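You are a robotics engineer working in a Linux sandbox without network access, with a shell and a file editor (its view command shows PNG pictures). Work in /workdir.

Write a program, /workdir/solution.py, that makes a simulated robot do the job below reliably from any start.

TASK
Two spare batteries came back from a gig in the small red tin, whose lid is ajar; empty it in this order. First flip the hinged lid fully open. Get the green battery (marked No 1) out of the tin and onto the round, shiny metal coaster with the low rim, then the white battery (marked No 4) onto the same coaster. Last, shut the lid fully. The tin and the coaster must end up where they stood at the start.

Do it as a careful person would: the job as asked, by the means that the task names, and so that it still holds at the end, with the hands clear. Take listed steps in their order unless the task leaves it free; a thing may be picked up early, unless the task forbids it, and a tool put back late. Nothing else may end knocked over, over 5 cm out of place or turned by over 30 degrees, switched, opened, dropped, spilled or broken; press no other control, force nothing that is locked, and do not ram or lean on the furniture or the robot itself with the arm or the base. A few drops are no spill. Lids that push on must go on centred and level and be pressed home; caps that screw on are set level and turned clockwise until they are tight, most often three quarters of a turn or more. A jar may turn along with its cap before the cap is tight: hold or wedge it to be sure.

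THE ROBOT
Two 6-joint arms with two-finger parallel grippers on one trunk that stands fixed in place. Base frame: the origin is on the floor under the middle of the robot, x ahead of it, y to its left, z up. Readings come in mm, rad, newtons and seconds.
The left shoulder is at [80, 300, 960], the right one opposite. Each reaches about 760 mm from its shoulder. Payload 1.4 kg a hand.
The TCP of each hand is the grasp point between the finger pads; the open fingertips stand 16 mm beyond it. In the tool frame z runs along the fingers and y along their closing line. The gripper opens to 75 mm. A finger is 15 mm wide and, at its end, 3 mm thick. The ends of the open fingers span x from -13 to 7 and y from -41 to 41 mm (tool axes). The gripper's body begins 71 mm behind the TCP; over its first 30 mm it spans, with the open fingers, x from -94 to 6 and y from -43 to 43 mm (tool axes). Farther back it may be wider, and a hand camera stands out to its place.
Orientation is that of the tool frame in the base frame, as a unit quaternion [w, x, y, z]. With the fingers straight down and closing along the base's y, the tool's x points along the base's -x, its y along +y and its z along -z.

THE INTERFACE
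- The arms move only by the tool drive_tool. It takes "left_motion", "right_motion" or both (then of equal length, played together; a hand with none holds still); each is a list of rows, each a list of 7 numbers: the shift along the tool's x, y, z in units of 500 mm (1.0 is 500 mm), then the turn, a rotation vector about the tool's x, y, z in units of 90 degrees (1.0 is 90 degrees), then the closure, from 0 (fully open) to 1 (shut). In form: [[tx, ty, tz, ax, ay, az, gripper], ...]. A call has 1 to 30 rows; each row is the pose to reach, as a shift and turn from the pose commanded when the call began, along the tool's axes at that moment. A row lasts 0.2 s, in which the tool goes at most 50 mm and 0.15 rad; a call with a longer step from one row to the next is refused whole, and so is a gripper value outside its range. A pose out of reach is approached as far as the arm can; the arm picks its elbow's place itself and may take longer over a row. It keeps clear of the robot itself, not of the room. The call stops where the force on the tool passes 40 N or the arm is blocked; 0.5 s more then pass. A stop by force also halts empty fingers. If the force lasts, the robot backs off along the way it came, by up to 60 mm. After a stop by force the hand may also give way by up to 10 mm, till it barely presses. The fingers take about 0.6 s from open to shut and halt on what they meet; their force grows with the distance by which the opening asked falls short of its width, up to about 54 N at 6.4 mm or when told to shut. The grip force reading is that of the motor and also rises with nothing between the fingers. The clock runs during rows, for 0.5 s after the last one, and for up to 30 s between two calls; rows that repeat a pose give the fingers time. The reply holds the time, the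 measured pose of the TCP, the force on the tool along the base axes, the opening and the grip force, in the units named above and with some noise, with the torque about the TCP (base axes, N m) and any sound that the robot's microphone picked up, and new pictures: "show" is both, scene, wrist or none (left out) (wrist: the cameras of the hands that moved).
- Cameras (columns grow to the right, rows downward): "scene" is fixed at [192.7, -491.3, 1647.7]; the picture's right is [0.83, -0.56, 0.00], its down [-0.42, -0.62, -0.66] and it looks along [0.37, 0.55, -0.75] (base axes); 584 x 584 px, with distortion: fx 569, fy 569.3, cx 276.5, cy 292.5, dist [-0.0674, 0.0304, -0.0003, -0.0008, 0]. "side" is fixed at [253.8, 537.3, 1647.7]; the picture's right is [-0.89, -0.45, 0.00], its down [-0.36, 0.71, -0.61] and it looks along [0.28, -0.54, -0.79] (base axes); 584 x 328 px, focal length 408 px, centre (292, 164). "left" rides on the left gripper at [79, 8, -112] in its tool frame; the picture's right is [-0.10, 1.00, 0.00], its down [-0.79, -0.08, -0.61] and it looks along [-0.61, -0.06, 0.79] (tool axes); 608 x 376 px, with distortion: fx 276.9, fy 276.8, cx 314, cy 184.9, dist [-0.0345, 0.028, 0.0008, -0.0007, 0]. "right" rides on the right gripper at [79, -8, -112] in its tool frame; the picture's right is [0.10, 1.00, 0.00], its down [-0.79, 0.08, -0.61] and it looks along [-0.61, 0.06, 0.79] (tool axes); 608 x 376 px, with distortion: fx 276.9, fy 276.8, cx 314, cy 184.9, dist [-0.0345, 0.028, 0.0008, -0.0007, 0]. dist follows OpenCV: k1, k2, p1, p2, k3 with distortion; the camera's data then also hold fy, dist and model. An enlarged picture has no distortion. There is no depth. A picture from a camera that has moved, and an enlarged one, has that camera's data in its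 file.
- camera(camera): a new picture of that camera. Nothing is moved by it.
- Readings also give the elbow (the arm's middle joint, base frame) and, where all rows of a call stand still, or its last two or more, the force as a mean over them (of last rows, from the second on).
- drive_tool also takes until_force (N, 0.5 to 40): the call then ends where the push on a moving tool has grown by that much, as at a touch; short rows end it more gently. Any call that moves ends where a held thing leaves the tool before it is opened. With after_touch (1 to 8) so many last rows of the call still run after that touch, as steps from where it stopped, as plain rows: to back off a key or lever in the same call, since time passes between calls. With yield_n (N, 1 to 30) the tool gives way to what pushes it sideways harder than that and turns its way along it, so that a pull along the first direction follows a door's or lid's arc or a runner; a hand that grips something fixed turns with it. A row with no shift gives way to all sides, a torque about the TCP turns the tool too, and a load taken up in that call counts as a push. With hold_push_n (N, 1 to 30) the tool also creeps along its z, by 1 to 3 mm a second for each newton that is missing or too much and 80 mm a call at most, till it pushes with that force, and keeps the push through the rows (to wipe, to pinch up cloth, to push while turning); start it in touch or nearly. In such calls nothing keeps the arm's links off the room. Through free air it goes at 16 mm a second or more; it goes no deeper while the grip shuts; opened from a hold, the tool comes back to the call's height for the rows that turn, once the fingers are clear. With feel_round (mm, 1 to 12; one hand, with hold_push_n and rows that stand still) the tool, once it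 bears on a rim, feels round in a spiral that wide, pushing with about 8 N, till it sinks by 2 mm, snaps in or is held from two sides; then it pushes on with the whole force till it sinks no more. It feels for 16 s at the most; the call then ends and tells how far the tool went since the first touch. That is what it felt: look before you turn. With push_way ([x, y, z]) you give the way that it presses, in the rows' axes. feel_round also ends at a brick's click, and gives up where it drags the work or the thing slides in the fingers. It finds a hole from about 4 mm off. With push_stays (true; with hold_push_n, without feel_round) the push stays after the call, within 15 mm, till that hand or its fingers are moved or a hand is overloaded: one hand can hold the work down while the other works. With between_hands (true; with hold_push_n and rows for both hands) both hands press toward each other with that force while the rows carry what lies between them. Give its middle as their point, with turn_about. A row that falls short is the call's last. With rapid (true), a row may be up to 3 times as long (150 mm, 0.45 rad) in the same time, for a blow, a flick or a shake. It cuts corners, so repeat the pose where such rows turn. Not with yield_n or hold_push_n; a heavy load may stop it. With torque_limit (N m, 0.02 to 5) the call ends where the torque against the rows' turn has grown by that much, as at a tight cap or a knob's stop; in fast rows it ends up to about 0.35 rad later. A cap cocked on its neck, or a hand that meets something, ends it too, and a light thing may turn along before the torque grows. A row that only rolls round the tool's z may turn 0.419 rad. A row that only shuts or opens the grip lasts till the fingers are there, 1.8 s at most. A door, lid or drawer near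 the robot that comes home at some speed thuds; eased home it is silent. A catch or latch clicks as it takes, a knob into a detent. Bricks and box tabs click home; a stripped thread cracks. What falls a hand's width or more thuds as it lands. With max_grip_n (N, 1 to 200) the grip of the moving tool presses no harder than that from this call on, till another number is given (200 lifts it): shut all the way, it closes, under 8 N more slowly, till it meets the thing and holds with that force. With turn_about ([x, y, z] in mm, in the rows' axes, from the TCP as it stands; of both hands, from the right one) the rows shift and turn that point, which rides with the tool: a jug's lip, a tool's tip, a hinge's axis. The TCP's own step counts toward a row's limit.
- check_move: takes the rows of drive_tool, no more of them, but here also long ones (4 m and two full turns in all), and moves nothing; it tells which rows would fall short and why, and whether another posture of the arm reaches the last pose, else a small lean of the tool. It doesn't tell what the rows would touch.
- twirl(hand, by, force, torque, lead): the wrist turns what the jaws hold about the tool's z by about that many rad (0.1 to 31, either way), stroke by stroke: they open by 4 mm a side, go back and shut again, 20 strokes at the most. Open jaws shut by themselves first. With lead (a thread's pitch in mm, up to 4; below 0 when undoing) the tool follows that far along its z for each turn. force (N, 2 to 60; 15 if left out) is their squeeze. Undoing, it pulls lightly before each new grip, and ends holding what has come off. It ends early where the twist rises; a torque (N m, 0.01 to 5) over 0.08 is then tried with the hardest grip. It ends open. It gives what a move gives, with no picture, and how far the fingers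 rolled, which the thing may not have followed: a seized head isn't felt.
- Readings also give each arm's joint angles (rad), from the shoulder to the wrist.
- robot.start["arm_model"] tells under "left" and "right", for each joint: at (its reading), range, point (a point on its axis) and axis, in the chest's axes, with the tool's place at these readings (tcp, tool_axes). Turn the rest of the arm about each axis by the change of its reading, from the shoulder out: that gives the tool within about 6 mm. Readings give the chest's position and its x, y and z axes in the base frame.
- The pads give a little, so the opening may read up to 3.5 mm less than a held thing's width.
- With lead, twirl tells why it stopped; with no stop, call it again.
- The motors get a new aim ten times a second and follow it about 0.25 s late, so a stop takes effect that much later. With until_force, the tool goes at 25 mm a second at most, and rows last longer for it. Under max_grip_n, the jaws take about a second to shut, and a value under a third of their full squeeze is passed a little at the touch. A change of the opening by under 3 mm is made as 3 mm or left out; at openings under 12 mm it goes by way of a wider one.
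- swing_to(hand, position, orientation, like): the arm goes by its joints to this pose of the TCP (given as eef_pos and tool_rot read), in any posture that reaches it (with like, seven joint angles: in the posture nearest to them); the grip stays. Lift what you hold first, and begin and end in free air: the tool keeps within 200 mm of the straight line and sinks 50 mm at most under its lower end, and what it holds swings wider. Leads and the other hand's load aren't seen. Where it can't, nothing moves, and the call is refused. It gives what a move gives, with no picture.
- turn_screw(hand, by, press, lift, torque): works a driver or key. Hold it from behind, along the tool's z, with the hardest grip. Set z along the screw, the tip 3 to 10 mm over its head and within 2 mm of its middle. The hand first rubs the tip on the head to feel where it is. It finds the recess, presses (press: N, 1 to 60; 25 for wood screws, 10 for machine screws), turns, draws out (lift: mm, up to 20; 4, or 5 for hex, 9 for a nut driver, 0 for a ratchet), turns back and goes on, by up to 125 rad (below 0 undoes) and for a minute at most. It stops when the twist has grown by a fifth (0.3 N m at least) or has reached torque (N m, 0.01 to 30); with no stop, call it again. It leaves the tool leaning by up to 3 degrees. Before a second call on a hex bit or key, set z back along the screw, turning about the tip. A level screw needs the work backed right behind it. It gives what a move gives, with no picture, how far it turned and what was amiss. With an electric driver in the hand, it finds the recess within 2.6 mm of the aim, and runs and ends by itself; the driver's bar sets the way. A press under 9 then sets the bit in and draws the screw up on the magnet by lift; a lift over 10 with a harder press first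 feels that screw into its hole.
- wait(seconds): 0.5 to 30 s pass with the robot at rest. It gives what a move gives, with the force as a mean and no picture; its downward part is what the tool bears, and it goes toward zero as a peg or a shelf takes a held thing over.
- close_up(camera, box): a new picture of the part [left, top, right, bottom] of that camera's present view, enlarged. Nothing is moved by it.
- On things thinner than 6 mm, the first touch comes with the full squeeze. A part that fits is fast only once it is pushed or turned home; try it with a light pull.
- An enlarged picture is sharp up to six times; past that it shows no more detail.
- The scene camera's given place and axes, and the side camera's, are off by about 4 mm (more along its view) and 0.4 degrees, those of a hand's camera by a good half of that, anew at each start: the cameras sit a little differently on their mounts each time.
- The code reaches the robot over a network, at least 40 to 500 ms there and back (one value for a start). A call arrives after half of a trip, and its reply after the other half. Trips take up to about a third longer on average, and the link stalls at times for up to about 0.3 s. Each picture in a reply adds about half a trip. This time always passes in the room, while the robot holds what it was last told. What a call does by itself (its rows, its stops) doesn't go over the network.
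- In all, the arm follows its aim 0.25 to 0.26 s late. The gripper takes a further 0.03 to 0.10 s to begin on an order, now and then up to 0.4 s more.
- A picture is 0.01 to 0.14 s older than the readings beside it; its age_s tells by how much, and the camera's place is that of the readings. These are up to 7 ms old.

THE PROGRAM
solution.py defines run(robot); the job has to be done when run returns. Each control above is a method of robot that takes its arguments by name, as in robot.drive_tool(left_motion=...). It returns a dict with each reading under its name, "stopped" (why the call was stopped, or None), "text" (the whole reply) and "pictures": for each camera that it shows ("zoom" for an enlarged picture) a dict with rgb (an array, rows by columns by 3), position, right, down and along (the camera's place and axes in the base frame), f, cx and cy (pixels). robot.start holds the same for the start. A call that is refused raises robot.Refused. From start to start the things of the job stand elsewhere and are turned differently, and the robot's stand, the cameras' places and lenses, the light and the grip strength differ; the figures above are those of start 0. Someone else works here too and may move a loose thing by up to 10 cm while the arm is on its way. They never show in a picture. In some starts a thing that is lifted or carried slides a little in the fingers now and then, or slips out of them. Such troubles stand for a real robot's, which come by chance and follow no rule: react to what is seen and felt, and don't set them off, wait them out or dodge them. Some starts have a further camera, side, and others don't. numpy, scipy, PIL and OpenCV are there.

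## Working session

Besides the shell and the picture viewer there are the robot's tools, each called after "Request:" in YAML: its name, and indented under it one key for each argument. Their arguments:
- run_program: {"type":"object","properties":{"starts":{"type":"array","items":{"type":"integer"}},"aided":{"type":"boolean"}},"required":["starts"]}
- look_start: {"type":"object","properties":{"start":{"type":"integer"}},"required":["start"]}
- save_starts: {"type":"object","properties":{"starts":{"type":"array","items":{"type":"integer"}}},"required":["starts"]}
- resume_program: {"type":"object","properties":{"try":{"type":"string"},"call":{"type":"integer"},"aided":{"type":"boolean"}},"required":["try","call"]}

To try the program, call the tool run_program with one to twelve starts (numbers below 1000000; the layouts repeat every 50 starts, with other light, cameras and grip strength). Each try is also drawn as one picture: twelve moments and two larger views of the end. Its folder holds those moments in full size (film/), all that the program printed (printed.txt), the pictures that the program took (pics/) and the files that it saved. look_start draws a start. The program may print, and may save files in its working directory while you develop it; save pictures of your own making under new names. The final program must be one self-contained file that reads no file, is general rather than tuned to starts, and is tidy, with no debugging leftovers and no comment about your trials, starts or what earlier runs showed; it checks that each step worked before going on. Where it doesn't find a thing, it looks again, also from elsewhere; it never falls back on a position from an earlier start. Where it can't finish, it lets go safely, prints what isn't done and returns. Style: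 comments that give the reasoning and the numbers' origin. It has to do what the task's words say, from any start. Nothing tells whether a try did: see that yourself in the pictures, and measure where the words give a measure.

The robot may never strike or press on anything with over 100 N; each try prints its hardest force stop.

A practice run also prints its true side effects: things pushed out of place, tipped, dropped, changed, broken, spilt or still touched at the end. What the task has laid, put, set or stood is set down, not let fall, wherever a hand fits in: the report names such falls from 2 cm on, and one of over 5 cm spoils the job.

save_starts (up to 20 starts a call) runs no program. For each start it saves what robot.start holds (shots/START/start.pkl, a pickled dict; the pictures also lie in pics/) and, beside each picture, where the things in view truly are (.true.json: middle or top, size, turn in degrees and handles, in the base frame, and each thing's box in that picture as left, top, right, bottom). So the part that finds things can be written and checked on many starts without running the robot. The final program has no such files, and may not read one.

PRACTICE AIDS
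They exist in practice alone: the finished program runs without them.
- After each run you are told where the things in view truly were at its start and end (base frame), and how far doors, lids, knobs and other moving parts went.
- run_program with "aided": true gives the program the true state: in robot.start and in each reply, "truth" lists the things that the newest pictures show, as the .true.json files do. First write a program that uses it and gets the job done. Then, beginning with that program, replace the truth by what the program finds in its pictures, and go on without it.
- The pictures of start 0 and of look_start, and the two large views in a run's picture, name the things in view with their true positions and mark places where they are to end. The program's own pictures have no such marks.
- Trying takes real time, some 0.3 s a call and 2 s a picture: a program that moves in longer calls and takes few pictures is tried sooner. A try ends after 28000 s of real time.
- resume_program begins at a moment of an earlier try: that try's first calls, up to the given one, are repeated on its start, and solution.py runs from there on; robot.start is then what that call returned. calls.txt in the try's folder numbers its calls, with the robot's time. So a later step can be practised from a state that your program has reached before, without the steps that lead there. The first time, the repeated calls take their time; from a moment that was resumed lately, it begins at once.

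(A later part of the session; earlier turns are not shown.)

```bash
cd /workdir/dev; cat p2.py
```

```text
# ------------------------------------------------------------------------------- vision

class View:
    """A picture without distortion, and its camera's pose as a function of the state."""

    def __init__(self, camera, picture, place):
        self.camera, self.place = camera, place
        self.f, self.centre = picture["f"], np.array([picture["cx"], picture["cy"]])
        rgb = np.ascontiguousarray(picture["rgb"])
        if "dist" in picture:
            ideal = np.array([[self.f, 0, self.centre[0]], [0, self.f, self.centre[1]], [0, 0, 1]])
            real = ideal.copy()
            real[1, 1] = picture["fy"]
            rgb = cv2.undistort(rgb, real, np.array(picture["dist"], float), None, ideal)
        self.rgb = cv2.GaussianBlur(rgb.astype(np.float32), (0, 0), 0.8)
        self.free = np.zeros(rgb.shape[:2], np.uint8)      # 1 where the picture can be used
        self.free[3:-3, 3:-3] = 1

    def pixels(self, local):
        return self.centre + self.f * local[..., :2] / np.maximum(local[..., 2:], 1.0)

    def project(self, x, points):
        return self.pixels(carry(inv(self.place(x)), points))

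    def rays(self, x, uv):
        """The camera's place and the directions through the pixels, in the base frame."""
        C = self.place(x)
        return C[:3, 3], np.concatenate([(uv - self.centre) / self.f, np.ones_like(uv[..., :1])], -1) @ C[:3, :3].T

    def scale(self, x, point):
        """Pixels to the mm at a point."""
        return self.f / max(carry(inv(self.place(x)), point[None])[0, 2], 50.0)

    def usable(self, uv):
        return sample(self.free, uv) > 0

    def without(self, bodies):
        """The view less what some convex bodies (corners in the camera's frame) cover, and 2 mm around them."""
        view = copy.copy(self)
        view.free = self.free.copy()
        for body in bodies:
            outline = cv2.convexHull(np.clip(self.pixels(body), -1e4, 1e4).astype(np.int32))
            cv2.fillConvexPoly(view.free, outline, 0)
            cv2.polylines(view.free, [outline], True, 0, 1 + int(4 * self.f / max(body[:, 2].max(), 100)))
        return view


def sample(image, uv):
    """The image at any array of pixel places; zero outside it."""
    flat = uv.reshape(-1, 2).astype(np.float32)
    rows = np.pad(flat, ((0, -len(flat) % 256 + 256), (0, 0))).reshape(-1, 256, 2)
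    values = cv2.remap(image, rows, None, cv2.INTER_LINEAR).reshape(-1, *image.shape[2:])
    return values[:len(flat)].reshape(uv.shape[:-1] + image.shape[2:])


def redness(rgb):
    """0 to 1 whatever the brightness. R - 2G + B is near zero for grey and for orange wood."""
    return np.tanh(np.maximum(rgb @ np.float32([1, -2, 1]), 0) / (rgb.sum(-1) + 15) / 0.2)


def gradients(rgb):
    """Relative change of each colour along the columns and the rows."""
    log = np.log(rgb + 20)
    return cv2.Sobel(log, -1, 1, 0) / 8, cv2.Sobel(log, -1, 0, 1) / 8


def calibrate_mount(hand, views):
    """The camera's true place on the hand, from where the open fingers show in its pictures.

    The mount is off by some 2 mm, which is most of the play in the grasp. The fingers stay
    put while the background changes, so their edges add up over the pictures.
    """
    # The straight parts of a finger's outline (ends in the tool frame, number of points).
    edges = [((6.5, 40.4, 14), (6.5, 44.7, -10), 14), ((6.5, 46.7, -16), (6.5, 59.6, -46), 14),
             ((-8.5, 37.8, 14), (-50, 39.8, -35), 16), ((5.8, 38.3, 16), (5.8, 40.7, 16), 3)]
    mount = camera_mount(hand)
    lines = [carry(inv(mount), np.linspace(a, b, n) * [1, side, 1]) for a, b, n in edges for side in (-1, 1)]
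    slopes = [gradients(view.rgb) for view in views]
    best = np.zeros(3)
    for step in (0.6, 0.15):
        across = np.arange(-10, 11) * step
        shifts = best + np.stack(grid(across, across, np.arange(-4, 5) * 3 * step), 1)
        score = 0
        for (view, (du, dv)), points in itertools.product(zip(views, slopes), lines):
            tu, tv = unit(view.pixels(points[-1]) - view.pixels(points[0])).astype(np.float32)
            score += sample(np.sqrt(norm(du * tv - dv * tu)), view.pixels(points - shifts[:, None])).sum(1)
        best = shifts[score.argmax()]
    return mount @ pose(np.eye(3), best)


def top_view(view, x, height, step=2.0):
    """The picture laid flat on a level plane over the part of the desk that is in reach."""
    xs, ys = np.arange(300, 960, step), np.arange(-450, 450, step)
    places = np.stack(grid(xs, ys, [x[DESK] + height]), 1).reshape(len(xs), len(ys), 3)
    uv = view.project(x, places)
    return sample(view.rgb, uv), view.usable(uv), places


def peaks(score, places, count, apart):
    """The best places of a score map as (score, x and y), at least `apart` mm from each other."""
    score, found = score.copy(), []
    for _ in range(count):
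        best = np.unravel_index(score.argmax(), score.shape)
        found.append((float(score[best]), places[best][:2]))
        score[norm(places - places[best]) < apart] = -np.inf
    return found


def tin_candidates(view, x):
    """Red patches of the tin's size with a surround that is not red (unlike the floor)."""
    rgb, seen, places = top_view(view, x, 20.0)
    red = redness(rgb) * seen
    # The surround is the band from 70 to 100 mm out.
    surround = (cv2.blur(red, (100, 100)) - 0.49 * cv2.blur(red, (70, 70))) / 0.51
    score = cv2.GaussianBlur(red, (0, 0), 12) - 1.5 * surround
    return [peak for peak in peaks(score, places, 3, 80) if peak[0] > 0.12]


def coaster_candidates(view, x):
    """Places with an edge all around them at the coaster's radius."""
    rgb, seen, places = top_view(view, x, COASTER_TOP)
    du, dv = gradients(rgb)
    seen = cv2.erode(seen.astype(np.uint8), np.ones((3, 3)))
    score = np.zeros(seen.shape, np.float32)
    for out_x, out_y, _ in circle(1.0, 0, 32).astype(np.float32):
        across, along = norm(dv * out_x + du * out_y), norm(du * out_x - dv * out_y)
        edge = cv2.dilate(np.tanh(np.maximum(across - 2 * along, 0) / 0.1) * seen, np.ones((2, 2)))
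        reach = (COASTER_RADIUS - 1) / 2.0
        score += cv2.warpAffine(edge, np.float32([[1, 0, -reach * out_y], [0, 1, -reach * out_x]]), edge.shape[::-1])
    return [peak for peak in peaks(score / 32, places, 3, 40) if peak[0] > 0.3]


def hits_box(frame, box, origin, directions):
    """Whether each ray passes through a box that stands in the given frame."""
    back = inv(frame)
    start, ways = back[:3, :3] @ origin + back[:3, 3], directions @ back[:3, :3].T + 1e-12
    near, far = (box[0] - start) / ways, (box[1] - start) / ways
    return np.minimum(near, far).max(-1) < np.maximum(near, far).min(-1)


def tin_parts(x):
    tin = tin_frame(x)
    return [(tin, TIN_BOX)] + [(tin @ lid_frame(x[LID]), box) for box in LID_BOXES]


def shows_tin(view, x, uv):
    return np.any([hits_box(*part, *view.rays(x, uv)) for part in tin_parts(x)], axis=0)


def find_edges(view, uv, normals, reach, strength):
    """For each point the strongest edge within reach px along its normal, and how strong."""
    steps = np.arange(-reach - 1, reach + 1.1, 0.5)
    across = uv[:, None] + steps[:, None] * normals[:, None]
    tangents = normals[:, None, ::-1] * [1, -1]
    score = strength(sum(sample(view.rgb, across + k * tangents) for k in (-2, 0, 2)) / 3)
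    steps, rows = steps[1:-1], np.arange(len(uv))
    best = np.clip((score * np.exp(-0.5 * (steps / (0.8 * reach))**2)).argmax(1), 1, len(steps) - 2)
    before, peak, after = (score[rows, best + k] for k in (-1, 0, 1))
    between = np.clip(0.5 * (before - after) / np.minimum(before - 2 * peak + after, -1e-6), -1, 1)
    return uv + (steps[best] + 0.5 * between)[:, None] * normals, peak


def fit_outline(view, prior, x, active, outline, stages):
    """Pull a model's outline onto the picture's edges, searching less widely at each stage.

    outline(x) gives a function for the visible points' pixels and their outward normals.
    Returns the new estimate and its quality: the share of the points that lie on a clear edge.
    """
    for reach, strength in stages:
        pixels, normals = outline(x)
        if len(normals) < 25:
            return prior, 0.0
        found, peak = find_edges(view, pixels(x), normals, reach, strength)

        def misfit(state):
            return ((pixels(state) - found) * normals).sum(1)

        # Points of one edge share their error, so each counts as 2 px though it is sharper.
        fitted = prior.updated(misfit, x, active, 2.0, np.minimum(peak, 1), reach)
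        x = fitted.x
    return fitted, float(np.mean((np.abs(misfit(x)) < 1.3) & (peak > 0.3)))


def colour_step(profile):
    return norm(profile[:, :-2] - profile[:, 2:]) / 8


def end_of_red(profile):
    """For a wide search: the tin's light and dark faces are equally red, so only its outline counts."""
    red = redness(profile)
    return np.maximum(7.5 * (red[:, :-2] - red[:, 2:]) + 0.05 * colour_step(profile), 0)


def drop_in_red(profile):
    """For the last pixels: linear in the colours, so blur doesn't shift it. Glare has its colour step."""
    return np.maximum((profile[:, :-2] - profile[:, 2:]) @ [1, -2, 1], 0) / 8 + 0.15 * colour_step(profile)


TIN_EDGES = [box_edges(box, 3.0) for box in (TIN_BOX, *LID_BOXES)]
TIN_MIDDLE = np.array([[0.0, 0, 25]])


def tin_outline(view, x):
    """The points on the tin's edges that have tin on one side and background on the other."""
    def pixels(state, slide=0.0):
        return view.project(state, np.vstack([carry(frame, points + slide * ways) for (frame, _), (points, ways)
                                              in zip(tin_parts(state), TIN_EDGES)]))

    uv = pixels(x)
    normals = unit(pixels(x, 0.5) - uv)[:, ::-1] * [1, -1]
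    mm = view.scale(x, tin_frame(x)[:3, 3])
    ahead, behind = (shows_tin(view, x, uv + k * mm * normals) for k in (0.05, -0.05))
    normals[ahead] *= -1
    keep = (ahead != behind) & ~shows_tin(view, x, uv + 1.3 * mm * normals) & view.usable(uv)
    return (lambda state: pixels(state)[keep]), normals[keep]


def fit_tin(view, prior, yaws, lids):
    """Fit the tin, trying these yaws and lid angles first. Returns the estimate and its quality."""
    mm = view.scale(prior.x, tin_frame(prior.x)[:3, 3])
    shrink = max(1, round(1.2 * mm))
    # Glare can turn much of the lid white, so what is far brighter than the mat counts a little too.
    glare = 0.55 * np.clip(2 * view.rgb[..., 0] / (np.median(view.rgb[..., 0]) + 5) - 3, 0, 1)
    red = ((np.maximum(redness(view.rgb), glare) - 0.4) * view.free)[::shrink, ::shrink].astype(np.float32)
    slack = round(45 * mm / shrink)          # 45 mm covers the arm's worst error at this range
    starts = []
    for yaw, lid in zip(*grid(yaws, lids)):
        guess = prior.with_values([YAW, LID], [yaw, lid])
        shape = np.zeros(red.shape, np.float32)
        for frame, box in tin_parts(guess.x):
            uv = np.clip(view.project(guess.x, carry(frame, corners(*box))) / shrink, -1e4, 1e4)
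            cv2.fillConvexPoly(shape, cv2.convexHull(np.round(uv).astype(np.int32)), 1.0)
        _, score, _, at = cv2.minMaxLoc(cv2.matchTemplate(np.pad(red, slack), shape, cv2.TM_CCORR))
        starts.append((score, guess, (np.array(at) - slack) * shrink))

    def middle(state):
        return view.project(state, carry(tin_frame(state), TIN_MIDDLE))[0]

    active = [*ERRORS[view.camera], *TIN, YAW, LID, DESK]
    stages = [(max(3.0, k * mm), strength) for strength, reaches in
              ((end_of_red, (6, 6, 4, 3)), (drop_in_red, (3.5, 3.5, 2, 0, 0))) for k in reaches]
    best = prior, 0.0
    for _, guess, shift in sorted(starts, key=lambda s: -s[0])[:5]:
        goal = middle(guess.x) + shift
        start = guess.updated(lambda state: middle(state) - goal, guess.x, active, mm)
        fit = fit_outline(view, guess, start.x, active, lambda x: tin_outline(view, x), stages)
        best = max(best, fit, key=lambda f: f[1])
        if best[1] > 0.93:
            break
    return best


def coaster_outline(view, x):
    """The visible points of the rim's upper outer edge."""
    def pixels(state, radius=COASTER_RADIUS):
        return view.project(state, coaster_centre(state) + circle(radius, COASTER_TOP, 90))

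    uv = pixels(x)
    normals = unit(np.roll(uv, -1, 0) - np.roll(uv, 1, 0))[:, ::-1] * [1, -1]
    normals *= np.sign((normals * (uv - uv.mean(0))).sum(1))[:, None]
    keep = view.usable(uv) & ~shows_tin(view, x, uv)
    return (lambda state: pixels(state)[keep]), normals[keep]


def fit_coaster(view, prior):
    """Fit the coaster's rim near where it is expected. Returns the estimate and its quality."""
    x, active = prior.x, [*ERRORS[view.camera], *COASTER, DESK]
    mm = view.scale(x, coaster_centre(x))
    rim = circle(COASTER_RADIUS, COASTER_TOP, 60)

    def pixels(state):
        return view.project(state, coaster_centre(state) + rim).ravel()

    # Slide the rim over the picture in the three ways that it is least sure of, by up to 4 sigma or 45 mm.
    expected, J = linearised(pixels, x, active)
    variances, ways = np.linalg.eigh(J @ prior.P @ J.T / len(rim))
    reaches = np.minimum(4 * np.sqrt(variances[-3:]) / mm + [0, 5, 5], [3, 45, 45]) // 1.5
    slides = np.stack(grid(*(1.5 * mm * np.arange(-n, n + 1) for n in reaches)), 1) @ ways[:, -3:].T
    uv = (expected + slides * np.sqrt(len(rim))).reshape(len(slides), -1, 2)
    normals = unit(np.roll(uv, -1, 1) - np.roll(uv, 1, 1))[..., ::-1] * [1, -1]
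    du, dv = (sample(g, uv) for g in gradients(cv2.GaussianBlur(view.rgb, (0, 0), 0.3 * mm)))
    across = norm(du * normals[..., :1] + dv * normals[..., 1:]) * mm
    best = prior, 0.0
    stages = [(max(3.0, k * mm), colour_step) for k in (3, 2.5, 2, 1.5, 1, 1)]
    # The rim's inner edge and its foot are ellipses too, so the runners-up get a try.
    for k in np.argsort(-(np.tanh(across / 0.3) * view.usable(uv)).sum(1))[:4]:
        start = prior.updated(lambda state: pixels(state) - uv[k].ravel(), x, active, 3 * mm)
        fit = fit_outline(view, prior, start.x, active, lambda state: coaster_outline(view, state), stages)
        best = max(best, fit, key=lambda f: f[1])
        if best[1] > 0.93:
            break
    return best


def greenness(rgb):
    """0 to 1. The sleeve's G - R is a quarter of its brightness, that of grey things a few percent."""
    return np.clip((rgb[..., 1] - rgb[..., 0]) / (rgb.sum(-1) + 15) / 0.08 - 0.6, 0, 1)


def greyness(rgb):
    """0 to 1: no colour beyond a camera's cast. White is told from grey by its dark cap."""
    return np.clip(2.2 - np.ptp(rgb, axis=-1) / (rgb.max(-1) + 10) / 0.18, 0, 1)


PAINT = {"green": greenness, "white": greyness}
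LEAST_SCORE = {"green": 0.42, "white": 0.6}         # the bright coaster itself can score 0.5 as white
SLEEVE_END = 16.2           # from the battery's middle; beyond it is the dark cap of the plus pole


def hidden_by_tin(view, x):
    """The pixels that show the tin's outside or its lid rather than what lies in it."""
    height, width = view.free.shape
    uv = np.stack(grid(np.arange(0.5, width, 2), np.arange(0.5, height, 2)), 1)
    rays = view.rays(x, uv)
    body, *lid = (hits_box(*part, *rays) for part in tin_parts(x))
    mouth = np.array([[-43.5, -28.5, TIN_BOX[1, 2] - 0.1], [43.5, 28.5, TIN_BOX[1, 2]]])
    hidden = np.any(lid, 0) | body & ~hits_box(tin_frame(x), mouth, *rays)
    return cv2.resize(hidden.reshape(-1, (height + 1) // 2).T.astype(np.uint8), (width, height))


def battery_scores(view, x, layers, guesses, reach):
    """How well a battery at each guess (x, y, yaw) explains the picture, from 0 to 1.

    It needs its colour on the sleeve, an edge down both sides and at both ends, and a step to
    dark where the cap begins. Edges are taken between points `reach` mm to either side of them.
    """
    centres = np.column_stack([guesses[:, :2], floor_under(x, guesses) + CELL_RADIUS])
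    axes, sight = turn(2, guesses[:, 2])[:, :, 0], unit(view.place(x)[:3, 3] - centres)
    across = unit(np.cross(axes, sight))
    frames = pose(np.stack([axes, across, np.cross(across, axes)], 2), centres)     # z faces the camera

    def look(along, sideways, depth=None):
        """The layers at points on the battery's near side, or else at a given z."""
        along, sideways = grid(along, sideways)
        z = np.sqrt(np.maximum(CELL_RADIUS**2 - sideways**2, 0)) if depth is None else depth[:, None]
        points = carry(frames, np.stack([along, sideways, 0 * along], 1)) + z[..., None] * frames[:, None, :3, 2]
        values = sample(layers, view.project(x, points))
        return values[..., :3], values[..., 3], values[..., 4], values[..., 5]

    def mean(values, seen, unseen=0.5):
        # What can't be seen counts with a fifth of the weight.
        return (values * seen + 0.2 * unseen * (1 - seen)).sum(1) / (0.2 + 0.8 * seen).sum(1)

    def edge(inner, outer, unseen=0.5):
        step = norm(inner[0] - outer[0])
        return mean(0.8 * np.tanh(step / 0.35) + 0.2 * np.tanh(step / 1.5), inner[3] * outer[3], unseen)

    sleeve, band = np.linspace(3 - CELL_HALF, SLEEVE_END - 3, 7), [-3.5, 0, 3.5]
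    shade, paint, _, seen = look(sleeve, [-4.5, 0, 4.5])
    colour = mean(paint, seen) * np.minimum(seen.mean(1) / 0.5, 1)
    # Between its letters the sleeve is equally bright all along, unlike a strip across the coaster's rim.
    level = (shade.min(-1) * (seen > 0.9)).reshape(-1, len(sleeve), 3).max(-1)
    patchy = np.tanh(((level.max(1, keepdims=True) - level) * (level > 0)).mean(1) / 0.3)
    sides = [edge(*(look(sleeve, [side * (CELL_RADIUS + k * reach)]) for k in (-1, 1))) for side in (-1, 1)]
    (bright, _, _, a), (dark, _, _, b) = (look([SLEEVE_END + k * reach], band) for k in (-1, 1))
    _, _, tint, c = look([SLEEVE_END + 3], band)
    cap = mean(np.tanh(np.maximum((bright - dark)[..., 1], 0) / 0.6) * (1 - 0.8 * tint * c), a * b)
    # Where an end faces the camera, the outline is the far side of that face.
    rim = CELL_RADIUS * np.sign((axes * sight).sum(1))
    ends = [edge(*(look([end * (CELL_HALF + k * reach)], [-1, 1], -end * rim) for k in (-1, 1))) for end in (-1, 1)]
    # A shaded face looks much like the cap. A guess that mixes them up leaves the true cap beyond its bare end.
    beyond = [look([-CELL_HALF - 3, -CELL_HALF - 5], [sideways], rim) for sideways in (-10, 0, 10)]
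    left_over = np.minimum(edge(*beyond[:2], 0), edge(*beyond[1:], 0))
    left_over[on_coaster(x, centres)] /= 2      # there it may be the rim
    inside = in_tin(x, carry(frames, corners([-CELL_HALF, -6, 0], [CELL_HALF, 6, 0])))
    through_wall = inside.any(1) & ~inside.all(1)
    shape = 0.24 * np.minimum(*sides) + 0.14 * sum(sides) + 0.3 * cap + 0.1 * sum(ends) - 0.2 * left_over
    return colour * (shape - 0.3 * patchy) - 0.15 * through_wall


def find_battery(view, x, colour, around, radius, last=None):
    """The best battery of a colour lying within the radius of a point, and its score.

    `last` is how it lay when last known. Finding it there again takes less proof than elsewhere.
    """
    mm = view.scale(x, around)
    seen = view.free * (1 - hidden_by_tin(view, x))
    tint = redness(view.rgb)**6 + greenness(view.rgb)       # the cap is grey, but mirrors some of the tin's red
    layers = np.dstack([np.log(view.rgb + 20), PAINT[colour](view.rgb), tint, seen]).astype(np.float32)

    def scores(guesses, reach):
        parts = np.array_split(guesses, len(guesses) // 4000 + 1)
        score = np.concatenate([battery_scores(view, x, layers, part, reach) for part in parts])
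        # On the dark mat the cap hardly shows; then it is taken to point the way it did before.
        return score + 0.03 * (turn(2, guesses[:, 2])[:, :, 0] @ last.axis - 1) if last else score

    def bonus(guesses):
        return 0.14 * (norm(guesses[..., :2] - last.centre[:2]) < 8) if last else 0.0

    # Only places with the right colour and some contrast nearby are worth trying at every yaw.
    places = around[:2] + np.stack(grid(*[np.arange(-radius, radius + 1, 2.5)] * 2), 1)
    uv = view.project(x, np.column_stack([places, floor_under(x, places) + CELL_RADIUS]))
    green = cv2.GaussianBlur(layers[..., 1], (0, 0), mm)
    contrast = cv2.morphologyEx(green, cv2.MORPH_GRADIENT, np.ones([int(20 * mm)] * 2, np.uint8))
    places = places[(sample(cv2.GaussianBlur(layers[..., 3] * seen, (0, 0), 2 * mm), uv) > 0.5) & (sample(contrast, uv) > 0.2)]
    if not len(places):
        return None, 0.0
    k, yaw = grid(np.arange(len(places)), deg(np.arange(0, 360, 12)))
    guesses = np.column_stack([places[k], yaw])
    found = []
    for guess in guesses[np.argsort(-scores(guesses, 2.5) - bonus(guesses) / 2)[:16]]:
        for step, reach in ((1.0, 1.8), (0.4, 1.0)):
            near = guess + np.stack(grid(*[np.arange(-3, 4) * step] * 2, np.arange(-3, 4) * step * deg(2.5)), 1)
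            score = scores(near, reach)
            guess = near[score.argmax()]
        found.append((guess, score.max()))
    # Only half of the bonus counts against rival guesses, so that a mistake is not kept up for ever.
    guess, score = max(found, key=lambda entry: entry[1] + bonus(entry[0]) / 2)
    centre = np.r_[guess[:2], floor_under(x, guess) + CELL_RADIUS]
    return Battery(centre, turn(2, guess[2])[:, 0]), float(score + bonus(guess))
```

```bash
cd /workdir/dev; for f in dbg.py inj2.py inj.py t_plan.py t_carry.py t_sh.py res.sh; do echo "#### $f"; cat $f; done; ls ../ ; ls ../runs 2>/dev/null | tail -5
```

```text
#### dbg.py

# ---------------- development only
import pickle,time,traceback
np.set_printoptions(suppress=True,linewidth=200,precision=1)
_n=[0];_G={}
def _draw(view,x,name,extra=(),outl=True):
    im=np.clip(view.rgb,0,255).astype(np.uint8)[...,::-1].copy();im[view.free==0]//=2
    for o in(tin_outline,coaster_outline)*outl:
        px,_=o(view,x)
        for u,v in px(x):cv2.circle(im,(int(u*8),int(v*8)),6,(0,255,0),-1,cv2.LINE_AA,3)
    for u,v in extra:cv2.circle(im,(int(u*8),int(v*8)),12,(255,0,255),-1,cv2.LINE_AA,3)
    _n[0]+=1;cv2.imwrite(f'd{_n[0]:02d}_{name}.jpg',im)
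def _save(job,view,tag,**kw):
    raw=dict(view.raw);raw['rgb']=cv2.imencode('.png',np.ascontiguousarray(raw['rgb']))[1]
    d=dict(camera=view.camera,raw=raw,free=cv2.imencode('.png',view.free)[1],x=job.estimate.x,P=job.estimate.P,lids=job.lid_guesses,tag=tag,
           batteries={k:(b.centre,b.axis) for k,b in job.batteries.items()},truth=_G.get('truth'),**kw)
    if view.camera in SIDE:a=job.arms[view.camera];d.update(q=a.q,mount=a.mount,width=a.width,held=a.held and (a.held.centre,a.held.axis))
    pickle.dump(d,open(f'v{_n[0]:02d}.pkl','wb'))
_vi=View.__init__
def _vinit(self,camera,picture,place):_vi(self,camera,picture,place);self.raw=picture
View.__init__=_vinit
_fit=Job.fit
def _f(self,thing,view,prior,any_yaw=False):
    _G['job']=self
    t=time.time();r=_fit(self,thing,view,prior,any_yaw);x=r[0].x
    _draw(view,x,thing+'_'+view.camera);_save(self,view,thing,prior=(prior.x,prior.P),any_yaw=any_yaw,fitted=(x,r[0].P))
    print(f'  [{_n[0]}] fit {thing} {view.camera} q {r[1]:.2f} s {r[2]:.1f} tin {x[TIN]} yaw {np.degrees(x[YAW])%360-360:.1f} lid {np.degrees(x[LID]):.1f} co {x[COASTER]} desk {x[DESK]:.1f} {time.time()-t:.1f}s')
    return r
Job.fit=_f
_fb=find_battery
def find_battery(view,x,colour,around,radius,last=None):
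    t=time.time();b,s=_fb(view,x,colour,around,radius,last)
    if b:
        _draw(view,x,'b_'+colour,view.project(x,b.centre+np.array([-25,17.5,25])[:,None]*b.axis),False);_save(_G['job'],view,'battery',colour=colour,around=around,radius=radius,found=(b.centre,b.axis,s))
        tr=[np.array(k['centre']) for k in (_G.get('truth') or []) if 'battery' in k['name'] and 'centre' in k]
        tr=min(tr,key=lambda c:norm(c-b.centre)) if tr else None
        print(f'  [{_n[0]}] {colour} {s:.2f} {place_of(x,b.centre)} {b.centre} yaw {np.degrees(np.arctan2(b.axis[1],b.axis[0])):.0f} true {tr} {time.time()-t:.1f}s')
    return b,s
_fo=Arm.follow
def _follow(self,via,step):
    try:_fo(self,via,step)
    finally:print(f'    {self.hand} to {forward(self.hand,via[-1])[:3,3]} miss {self.miss(via[-1])} w {self.width} t {self.t} F {self.F}')
Arm.follow=_follow
_so=Arm.set_opening
def _seto(self,width,**o):
    _so(self,width,**o);print(f'    open {width} -> {self.width} t {self.t}')
    if _G.get('film') and self.raised and true_pose(_G['job'].x,self.hand,self.q)[2,3]<975:
        j=_G['job'];p=true_pose(j.x,self.hand,self.q)[:3,3]
        for c in [self.hand]+j.fixed_cameras[:1]:
            v=j.close_up(c,p,60);_draw(v,j.x,'grip_'+c,(),False);_save(j,v,'grip')
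            print(f'  [{_n[0]}] TRUE',[k['centre'] for k in (_G.get('truth') or []) if 'battery' in k['name'] or 'coaster' in k['name']])
Arm.set_opening=_seto
_rd=Arm.read
def _read(self,reply):
    _rd(self,reply);self.t=reply['t'];self.F=reply[self.hand+'_force']
    odd=[l for l in reply['text'].split('\n') if l.strip() and not l.startswith(('t:','left_','right_','chest')) and 'joints allow' not in l]
    if odd and reply is not self.robot.start:print('TEXT',' | '.join(odd)[:300])
Arm.read=_read
def _gname(g):
    k=GRIPS.index(g)%30;return '%s %d/%d'%(g.hand,(15,25,35,43,50)[k//6],(-15,-8,0,9,15,21)[k%6])
_pc=plan_carry
def plan_carry(x,b,o):
    t=time.time();r=_pc(x,b,o);print(f'PLAN {_gname(r[0])} -> {_gname(r[1])} {time.time()-t:.1f}s' if r[0] else 'NO PLAN');return r
_pk=Job.pick
def _pick(self,colour,g,tk):
    c,T,w=plan_pick(self.x,g,self.batteries[colour],self.others(colour));print(f'PICK {colour} cost {c:.1f} w {w} at {T[:3,3]}');return _pk(self,colour,g,tk)
Job.pick=_pick
_ly=Job.lay
def _lay(self,giving_up=False):
    colour,g,tk=self.load;o=self.others(colour)
    c,T=plan_release(self.x,g,*(coaster_spots(self.x,g,o) if g is tk else relay_spots(self.x,tk,o)),o)
    if T is not None:
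        B=T@inv(g.pose);print(f'LAY {colour} cost {c:.1f} at {B[:3,3]} yaw {np.degrees(np.arctan2(B[1,0],B[0,0])):.0f} twist {np.degrees(np.arcsin(B[2,1])):.0f} slope {np.degrees(np.arcsin(-B[2,0])):.0f}')
    return _ly(self,giving_up)
Job.lay=_lay
class _Proxy:
    def __init__(s,r):s._r=r;s.start=r.start;s.Refused=r.Refused
    def __getattr__(s,k):
        f=getattr(s._r,k)
        def g(**kw):
            r=f(**kw)
            if r.get('truth'):_G['truth']=r['truth']['things'] if isinstance(r['truth'],dict) else r['truth']
            return r
        return g
_run=run
def run(robot):
    _run(_Proxy(robot))
_ps=plan_shove
def plan_shove(x,hand,thing,b):
    c,p=_ps(x,hand,thing,b)
    tr=[k['centre'] for k in (_G.get('truth') or []) if 'battery' in k['name'] or 'coaster' in k['name']]
    print(f'SHOVE {thing} {hand} cost {c:.1f} back {way_back(x,thing)[:2]} yaw {np.degrees(x[YAW]-x[FIRST_YAW]):.0f} push {(p[2]-p[1])[:2,3]}',tr if np.isfinite(c) else '');return c,p
#### inj2.py
# development only: pretend that the things first stood elsewhere, to try the pushing
_S={}
_lay2=Job.lay
def _l(self,giving_up=False):
    if 'd' not in _S and self.load[1] is self.load[2]:
        for a in np.random.default_rng(int(self.x[COASTER][0])).uniform(0,6.28,50):
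            d=70*np.array([np.cos(a),np.sin(a)]);p=self.x[COASTER]+d
            if norm(p-self.x[TIN])>125 and 450<p[0]<660:break
        _S['d']=d;self.estimate.x[FIRST_TIN]+=[-30,30];self.estimate.x[FIRST_YAW]+=deg(15)
        self.estimate.x[FIRST_COASTER]+=d
        raise Mishap('PRETEND moved')
    return _lay2(self,giving_up)
Job.lay=_l
_mb=Job.move_battery
def _move(self,colour):
    if colour=='white' and colour not in _S:
        _S[colour]=1;self.estimate.x[FIRST_COASTER]-=_S['d']
    return _mb(self,colour)
Job.move_battery=_move
#### inj.py
# development only: let the battery go at chosen moments, to try the recovery
_S={'n':0}
def _drop(arm):
    print('DROP at',true_pose(_G['job'].x,arm.hand,arm.q)[:3,3])
    arm.closure=0.7;arm.play([arm.command]*3);arm.closure=1.0;arm.play([arm.command]*3)
_tr=Job.travel
def _travel(self,arm,q,room=15.0):
    if arm.held:
        _S['n']+=1
        what=PLAN.get(_S['n'])
        if what is not None:
            via = plan_route(self.x, arm.hand, arm.q, q, max(arm.width, 0), self.obstacles(), arm.held, room)
            path=fill_in(arm.hand,via,CARRYING);k=int(what*len(path))
            if k:arm.follow(list(path[:k]),CARRYING)
            _drop(arm)
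    _tr(self,arm,q,room)
Job.travel=_travel
PLAN={1:0.0,2:0.7,5:0.0}
#### t_plan.py
import pickle,json,glob,time,sys
for f in('p1','p2','p3'):exec(open(f+'.py').read())
np.set_printoptions(suppress=True,linewidth=200,precision=1)
def truth(s):
    th=[t for f in glob.glob(f'../shots/{s}/pics/*.true.json') for t in json.load(open(f))['things']]
    return np.array([t for t in th if 'tin lid' in t['name']][0]['pivot'][:2])-[20.6,24.5],np.array([t for t in th if 'coaster' in t['name']][0]['centre'][:2])
def state(s,lid):
    tin,co=truth(s);x=Estimate.initial().x;x[TIN]=tin;x[COASTER]=co;x[YAW]=deg(-40);x[LID]=deg(lid)
    b=[Battery(np.r_[tin+d,942],np.array([1.,0,0])) for d in([-12,10],[13,-10])]
    return x,b
def att(h,T):
    z=T[:3,2];hd=np.arctan2(z[1],z[0]);ln=np.arccos(-z[2]);S=attitude(hd,ln).T@T[:3,:3]
    return np.degrees([hd-bearing(h,T[:3,3]),ln,np.arctan2(S[1,0],S[0,0])])
if __name__=='__main__':
  seen=set()
  for s in range(50):
    tin=tuple(truth(s)[0].round(-1))
    if tin in seen:continue
    seen.add(tin);print(s,tin)
    for l0,l1 in((29.6,115),(115,0)):
        x,b=state(s,l0);o=f'  {l0}->{l1}'
        for h in SIDE:
            t=time.time();c,p=plan_stroke(x,h,b if l1 else [],deg(l1),2)
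            o+=f' | {h} {c:.1f} {time.time()-t:.1f}s'
            if p is not None:o+=f' att {att(h,p[4])} tip {carry(inv(tin_frame(x)@lid_frame(x[LID]))@p[4],FINGERTIP[None])[0]}'
        print(o)
    x,b=state(s,115)
    for h in SIDE:
        c,T=plan_look(x,h,joints(h,pose(attitude(0,deg(25)),[426,300*SIDE[h],1060])),np.r_[x[TIN],953],obstacles(x,b),20)
        eye=(T@camera_mount(h))[:3,3]-np.r_[x[TIN],953];print('  look',h,round(c,1),att(h,T),'dist',norm(eye).round(),'elev',np.degrees(np.arcsin(unit(eye)[2])).round())
#### t_carry.py
__name__='x';exec(open('t_plan.py').read())
def gname(g):
    k=GRIPS.index(g)%30;return g.hand[0],(15,25,35,43,50)[k//6],(-15,-8,0,9,15,21)[k%6]
def describe(x,b,oth,depth=0):
    t=time.time()
    g,tk=plan_carry(x,b,oth)
    if not g:return 'NONE',None
    pc,T,w=plan_pick(x,g,b,oth)
    rc,U=plan_release(x,g,*(coaster_spots(x,g,oth) if g is tk else relay_spots(x,tk,oth)),oth)
    if U is None:return 'NOREL',None
    nb=g.battery.moved(U);B=U@inv(g.pose)
    fall=nb.centre[2]-floor_under(x,nb.centre)-7;nb.centre[2]-=fall;nb.axis=unit(nb.axis*[1,1,0])
    nb.centre+=fall*np.tan(np.arcsin(B[2,1]))*unit(np.cross(UP,nb.axis))
    if not on_coaster(x,nb.centre) and depth<2:
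        o2,nb2=describe(x,nb,oth,depth+1);return f'{"%s%d/%d"%gname(g)} p{pc:.0f} →'+o2,nb2
    o=f'{"%s%d/%d"%gname(g)} p{pc:.0f} r{rc:.1f} tw {np.degrees(np.arcsin(B[2,1])):.0f} sl {np.degrees(np.arcsin(-B[2,0])):.0f} fall {fall:.1f} R {norm(nb.centre[:2]-x[COASTER]):.0f}'
    so=norm((nb.centre-25*nb.axis)[:2]-x[COASTER])-43
    if so>2:nb.centre+=min(so+5,g.overlap)*nb.axis;o+=f'>{norm(nb.centre[:2]-x[COASTER]):.0f}'
    return o+f' {time.time()-t:.1f}s',nb
if __name__=='x':
  for s in map(int,sys.argv[1:]) if sys.argv[1:] else range(50):
    x,(g,w)=state(s,114)
    o,ng=describe(x,g,[w]);o2=describe(x,w,[ng])[0] if ng else ''
    print(s,x[COASTER].round().astype(int),'|',o,'||',o2,flush=True)
#### t_sh.py
__name__='x';exec(open('t_plan.py').read())
thing=sys.argv[1];rng=np.random.default_rng(int(sys.argv[2]));ok=0;n=0
now,first=(TIN,FIRST_TIN) if thing=='tin' else (COASTER,FIRST_COASTER)
for s in range(50):
    x,b=state(s,114 if thing=='coaster' else 0);x[FIRST_TIN]=x[TIN];x[FIRST_COASTER]=x[COASTER];x[FIRST_YAW]=x[YAW]
    if thing=='tin':b=[]
    while True:
        a=rng.uniform(0,6.283);d=rng.uniform(40,100);x[now]=x[first]+d*np.array([np.cos(a),np.sin(a)])
        if cdist(obstacles(x)[:,:2],x[COASTER][None]).min()>55 and 440<x[now][0]<790:break
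    o=f'{s} {x[first].round()} -> {x[now].round()} reach {min(norm(x[now]-arm_base(h)[:2]) for h in SIDE):.0f}:';t=time.time()
    for k in range(8):
        if norm(way_back(x,thing))<10:break
        c,p,h=min(((*plan_shove(x,h,thing,b),h) for h in SIDE),key=lambda r:r[0])
        if not np.isfinite(c):break
        x[now]+=(p[2]-p[1])[:2,3];o+=f' {h[0]}{c:.1f}'
    left=norm(way_back(x,thing));n+=1;ok+=left<10
    print(o,f'left {left:.0f}  {(time.time()-t)/(k+1):.1f}s',flush=True)
print(ok,n)
#### res.sh
#!/bin/bash
# summary of runs
for d in /workdir/runs/$1*; do echo "== $(basename $d)"; cut -c1-150 $d/printed.txt | grep "^LAY\|^SHOVE\|^DROP\|^PICK\|Trying\|Stopped\|Not done\|TEXT\|NO PLAN\|Trace\|Error" | sed 's/  */ /g' | grep -v "heard: thud"; done
dev
m.png
m1.png
m2.png
mont.py
pics
runs
shots
solution.py
start0
summ.py
036_start67
037_start67
038_start67
039_start69
039_start70
```

```bash
cd /workdir; cut -c1-170 runs/039_start69/printed.txt | grep "^LAY\|^SHOVE\|^PICK\|Trying\|Stopped\|Not done\|Done\|PLAN" | sed 's/  */ /g' | uniq -c | head -24; echo; cut -c1-200 runs/039_start70/printed.txt | grep -A14 "^SHOVE" | sed 's/  */ /g' | sed -n 1,75p
```

```text
      1 Done: find the tin and the coaster
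      1 Done: open the lid
      1 PLAN left 43/-8 -> left 43/-8 4.9s
      1 PICK green cost 5.5 w 20.0 at [560.2 110.7 948.5]
      1 Trying again: PRETEND moved
      1 SHOVE coaster left cost 0.8 back [ 6.2 -69.7] yaw -15 push [ 3.1 -34.9] [[555.0, 113.0, 990.0], [546.0, -39.0, 937.0], [583.0, 89.0, 942.0]]
      1 SHOVE coaster right cost 0.7 back [ 6.2 -69.7] yaw -15 push [ 3.1 -34.9] [[555.0, 113.0, 990.0], [546.0, -39.0, 937.0], [583.0, 89.0, 942.0]]
      1 LAY green cost 0.1 at [539.1 -51.6 945.2] yaw -35 twist 0 slope -0
      1 Trying again: there is no way to lay the green battery down
      1 SHOVE coaster left cost 0.8 back [ 6.2 -69.7] yaw -15 push [ 3.1 -34.9] [[555.0, 113.0, 990.0], [546.0, -39.0, 937.0], [583.0, 89.0, 942.0]]
      1 SHOVE coaster right cost 0.7 back [ 6.2 -69.7] yaw -15 push [ 3.1 -34.9] [[555.0, 113.0, 990.0], [546.0, -39.0, 937.0], [583.0, 89.0, 942.0]]
      1 LAY green cost 0.1 at [539.1 -51.6 945.2] yaw -35 twist 0 slope -0
      1 Trying again: there is no way to lay the green battery down
      1 SHOVE coaster left cost 0.8 back [ 6.2 -69.7] yaw -15 push [ 3.1 -34.9] [[555.0, 113.0, 990.0], [546.0, -39.0, 937.0], [583.0, 89.0, 942.0]]
      1 SHOVE coaster right cost 0.7 back [ 6.2 -69.7] yaw -15 push [ 3.1 -34.9] [[555.0, 113.0, 990.0], [546.0, -39.0, 937.0], [583.0, 89.0, 942.0]]
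      1 LAY green cost 0.1 at [539.1 -51.6 945.2] yaw -35 twist 0 slope -0
      1 Trying again: there is no way to lay the green battery down
      1 SHOVE coaster left cost 0.8 back [ 6.2 -69.7] yaw -15 push [ 3.1 -34.9] [[555.0, 113.0, 990.0], [546.0, -39.0, 937.0], [583.0, 89.0, 942.0]]
      1 SHOVE coaster right cost 0.7 back [ 6.2 -69.7] yaw -15 push [ 3.1 -34.9] [[555.0, 113.0, 990.0], [546.0, -39.0, 937.0], [583.0, 89.0, 942.0]]
      1 LAY green cost 0.1 at [539.1 -51.6 945.2] yaw -35 twist 0 slope -0
      1 Trying again: there is no way to lay the green battery down
      1 SHOVE coaster left cost 0.8 back [ 6.2 -69.7] yaw -15 push [ 3.1 -34.9] [[555.0, 113.0, 990.0], [546.0, -39.0, 937.0], [583.0, 89.0, 942.0]]
      1 SHOVE coaster right cost 0.7 back [ 6.2 -69.7] yaw -15 push [ 3.1 -34.9] [[555.0, 113.0, 990.0], [546.0, -39.0, 937.0], [583.0, 89.0, 942.0]]
      1 LAY green cost 0.1 at [539.1 -51.6 945.2] yaw -35 twist 0 slope -0

SHOVE coaster left cost 5.6 back [ 10.5 -69.2] yaw -15 push [ 5.3 -34.6] [[556.0, 62.0, 991.0], [637.0, -72.0, 937.0], [583.0, 39.0, 942.0]]
SHOVE coaster right cost 1.3 back [ 10.5 -69.2] yaw -15 push [ 5.3 -34.6] [[556.0, 62.0, 991.0], [637.0, -72.0, 937.0], [583.0, 39.0, 942.0]]
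LAY green cost 0.2 at [637.7 -83.8 949.1] yaw 22 twist 0 slope 0
 right to [541.6 -80.8 986.7] miss [1.2 1.8 3.7] w 13.2 t 102.3 F [4.5, 3.5, 0.2]
 right to [541.6 -80.8 986.7] miss [ 0.9 -0.1 1.3] w 13.2 t 103.9 F [4.1, 2.3, 1.2]
 right to [542.2 -80.5 953. ] miss [-0.6 -0.5 -2.3] w 13.2 t 107.3 F [-2.1, -1.0, 1.5]
 open 0.0 -> 13.8 t 109.7
 open 17.8 -> 17.8 t 111.7
 right to [541.6 -80.8 986.7] miss [0.1 0.7 1.3] w 17.8 t 116.5 F [1.4, 1.0, -1.8]
SHOVE coaster left cost 5.6 back [ 10.5 -69.2] yaw -15 push [ 5.3 -34.6] [[544.0, -84.0, 940.0], [637.0, -72.0, 937.0], [583.0, 39.0, 942.0]]
SHOVE coaster right cost 1.5 back [ 10.5 -69.2] yaw -15 push [ 5.3 -34.6] [[544.0, -84.0, 940.0], [637.0, -72.0, 937.0], [583.0, 39.0, 942.0]]
 right to [ 589.1 -91.1 1041.8] miss [-0.5 -1.2 0.2] w 75.1 t 121.3 F [-6.4, -0.3, -3.6]
 [21] fit coaster right q 1.00 s 0.6 tin [565.4 50.4] yaw -39.7 lid 114.3 co [633.3 -72.6] desk 934.2 0.0s
SHOVE coaster right cost 1.5 back [ 10.5 -69.2] yaw -15 push [ 5.3 -34.6] [[544.0, -84.0, 940.0], [637.0, -72.0, 937.0], [583.0, 39.0, 942.0]]
 open 0.0 -> 0.8 t 127.7
 right to [617. -16.4 988.7] miss [ 1.7 -0.6 3.5] w 0.8 t 136.2 F [-3.0, -1.7, 0.6]
 [22] fit coaster right q 1.00 s 1.1 tin [565.4 50.4] yaw -39.7 lid 114.3 co [633.2 -72.7] desk 934.1 0.1s
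 right to [617. -14.9 989.7] miss [-0.7 -0.4 0.9] w 0.8 t 138.3 F [-6.7, -4.1, -2.3]
 right to [617.6 -14.6 955.7] miss [-0.1 -0.3 -3.1] w 0.8 t 141.2 F [2.3, 1.9, 4.1]
 right to [624.5 -57.6 959.5] miss [ 0.9 -8.5 -3.3] w 0.8 t 148.5 F [5.9, 3.3, 1.4]
 right to [622.6 -49.9 989.5] miss [ 0.3 -0.6 -0.2] w 0.8 t 152.3 F [2.0, 0.4, -1.8]
 right to [ 590.8 -118.1 1039.2] miss [-1.5 -1. -1.8] w 74.8 t 155.7 F [1.8, 0.6, 0.4]
 [23] fit coaster right q 1.00 s 1.2 tin [565.4 50.4] yaw -39.7 lid 114.3 co [638.9 -97.9] desk 934.1 0.1s
SHOVE coaster left cost 4.0 back [ 4.9 -44. ] yaw -15 push [ 2.4 -22. ] [[544.0, -84.0, 940.0], [642.0, -94.0, 937.0], [583.0, 39.0, 942.0]]
SHOVE coaster right cost 1.0 back [ 4.9 -44. ] yaw -15 push [ 2.4 -22. ] [[544.0, -84.0, 940.0], [642.0, -94.0, 937.0], [583.0, 39.0, 942.0]]
 right to [ 591.3 -108.9 1039.3] miss [-0.8 -0.7 -1. ] w 74.8 t 158.7 F [-5.5, -2.5, -1.7]
 [24] fit coaster right q 1.00 s 1.9 tin [565.4 50.3] yaw -39.7 lid 114.3 co [638.9 -97.8] desk 934.1 0.1s
SHOVE coaster right cost 1.0 back [ 4.9 -44. ] yaw -15 push [ 2.4 -22. ] [[544.0, -84.0, 940.0], [642.0, -94.0, 937.0], [583.0, 39.0, 942.0]]
 open 0.0 -> 0.0 t 165.0
 right to [623.6 -36.2 988.7] miss [ 0.8 -0.8 3.6] w 0.0 t 168.1 F [0.8, 0.5, 0.8]
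 [25] fit coaster right q 1.00 s 0.4 tin [565.3 50.4] yaw -39.7 lid 114.3 co [639. -97.9] desk 934.1 0.0s
 right to [624. -36.3 989.2] miss [0.2 0.1 3.6] w 0.0 t 170.4 F [-0.8, 0.3, -0.5]
 right to [624.6 -36. 955.2] miss [-0.5 0.4 -3. ] w 0.0 t 173.5 F [-7.2, -3.5, -1.2]
 right to [628.4 -66.3 959.1] miss [ 0.2 -8.5 -1.6] w 0.0 t 179.1 F [6.6, 3.3, 0.9]
 right to [626.7 -58.6 989.1] miss [0.3 0. 3.4] w 0.0 t 182.3 F [-0.6, -0.1, -3.0]
 right to [ 592.8 -126.6 1038.8] miss [ 0.1 -0.7 -1. ] w 74.5 t 185.8 F [1.6, 1.2, -1.1]
 [26] fit coaster right q 1.00 s 1.0 tin [565.3 50.3] yaw -39.7 lid 114.3 co [ 641.4 -111.9] desk 934.1 0.1s
SHOVE coaster left cost 6.3 back [ 2.4 -30. ] yaw -15 push [ 13.4 -23.7] [[544.0, -84.0, 940.0], [644.0, -104.0, 937.0], [583.0, 39.0, 942.0]]
SHOVE coaster right cost 1.1 back [ 2.4 -30. ] yaw -15 push [ 2.4 -30. ] [[544.0, -84.0, 940.0], [644.0, -104.0, 937.0], [583.0, 39.0, 942.0]]
 right to [ 592.9 -118.7 1039. ] miss [ 0.7 -0.3 -5.4] w 74.5 t 188.8 F [-1.3, -1.5, 0.9]
 [27] fit coaster right q 1.00 s 2.0 tin [565.4 50.3] yaw -39.7 lid 114.3 co [ 641.4 -111.8] desk 934.1 0.0s
SHOVE coaster right cost 1.1 back [ 2.3 -30.1] yaw -15 push [ 2.3 -30.1] [[544.0, -84.0, 940.0], [644.0, -104.0, 937.0], [583.0, 39.0, 942.0]]
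 open 0.0 -> 0.0 t 195.4
 right to [627.1 -46.5 988.7] miss [ 0.8 -1.3 0.1] w 0.0 t 198.5 F [-0.9, -0.7, 1.5]
 [28] fit coaster right q 1.00 s 0.2 tin [565.4 50.3] yaw -39.7 lid 114.3 co [ 641.4 -111.8] desk 934.1 0.0s
 right to [627.1 -46.3 988.9] miss [0.2 0.1 1.7] w 0.0 t 200.7 F [-2.0, -1.9, -0.4]
 right to [627.7 -46.1 954.9] miss [-0.4 0.1 -2.9] w 0.0 t 203.5 F [-1.6, -1.6, 2.7]
 right to [631.4 -84.6 958.7] miss [ 0.7 -8.7 -2.9] w 0.0 t 210.6 F [6.2, 4.1, 1.8]
 right to [630. -76.8 988.8] miss [ 0.8 -0.5 3.2] w 0.0 t 214.4 F [3.0, 0.8, -0.3]
 right to [ 594.3 -143.4 1038.4] miss [ 1.2 0.6 -1. ] w 75.1 t 217.9 F [-1.2, -0.3, -2.3]
 [29] fit coaster right q 1.00 s 1.2 tin [565.4 50.3] yaw -39.7 lid 114.3 co [ 644.3 -132.6] desk 934.2 0.1s
 right to [ 506.2 -87.9 1044.3] miss [ 0.5 -0.7 2.8] w 75.1 t 221.1 F [3.9, 1.8, 0.6]
 [30] fit tin right q 0.73 s 2.3 tin [566.7 49.5] yaw -40.1 lid 114.3 co [ 642.9 -128.2] desk 934.1 0.1s
 [31] fit coaster right q 0.00 s 0.0 tin [566.7 49.5] yaw -40.1 lid 114.3 co [ 642.9 -128.2] desk 934.1 0.0s
 [32] green 1.00 mat [540.9 -86.2 941.1] yaw -17 true [544. -84. 940.] 0.3s
PLAN right 43/0 -> right 43/0 2.3s
--
SHOVE coaster left cost 9.9 back [-9. 53.9] yaw -16 push [11.4 13.3] [[650.0, -133.0, 948.0], [646.0, -121.0, 937.0], [583.0, 39.0, 942.0]]
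SHOVE coaster right cost 0.7 back [-9. 53.9] yaw -16 push [-4.5 27. ] [[650.0, -133.0, 948.0], [646.0, -121.0, 937.0], [583.0, 39.0, 942.0]]
 right to [ 593.9 -131.2 1038. ] miss [-1.2 -0.3 -4. ] w 74.8 t 286.6 F [-1.6, -0.6, -0.2]
 [42] fit coaster right q 1.00 s 0.3 tin [566.9 49. ] yaw -40.5 lid 114.3 co [ 642.4 -126.6] desk 934.1 0.1s
 [43] green 0.89 coaster [ 645.7 -138.6 949.1] yaw 18 true [ 650. -133. 948.] 0.3s
SHOVE coaster right cost 0.7 back [-9. 53.9] yaw -16 push [-4.5 27. ] [[650.0, -133.0, 948.0], [646.0, -121.0, 937.0], [583.0, 39.0, 942.0]]
 open 0.0 -> 0.0 t 293.4
 right to [ 644.6 -179.8 987.9] miss [ 1.5 -1. 2.3] w 0.0 t 302.1 F [4.1, 0.9, 0.8]
 [44] fit coaster right q 1.00 s 1.0 tin [566.9 48.8] yaw -40.5 lid 114.3 co [ 642.2 -127. ] desk 934.2 0.0s
 right to [ 644.8 -181.5 988.6] miss [ 0.3 -1.2 0.3] w 0.0 t 304.3 F [-2.1, 0.2, -2.3]
 right to [ 644.8 -181.5 988.6] miss [-0.4 1.2 0.1] w 0.0 t 305.9 F [4.0, -0.3, 0.0]
 right to [ 644.8 -181.5 988.6] miss [ 0.7 -0.6 -0.6] w 0.0 t 307.6 F [-2.6, -0.6, -2.3]
 [45] fit coaster right q 1.00 s 0.8 tin [566.9 48.8] yaw -40.5 lid 114.3 co [ 642.2 -126.9] desk 934.2 0.0s
 right to [ 645.2 -180.2 954.6] miss [ 0.7 0.3 -4.4] w 0.0 t 311.4 F [-5.0, -0.2, 1.2]
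 right to [ 639. -144.8 958.8] miss [-3.7 5.4 -0.3] w 0.0 t 316.6 F [1.0, -1.3, 0.8]
 right to [ 639.7 -152.9 988.6] miss [1.1 0.4 5.1] w 0.0 t 319.9 F [12.3, 1.7, 1.4]
 right to [ 592.5 -111.3 1041.1] miss [-0.7 0.3 -0.2] w 74.8 t 323.1 F [-5.9, -2.1, -2.3]
 [46] fit coaster right q 1.00 s 0.9 tin [566.9 48.8] yaw -40.5 lid 114.3 co [ 637.7 -106.6] desk 934.2 0.1s
```

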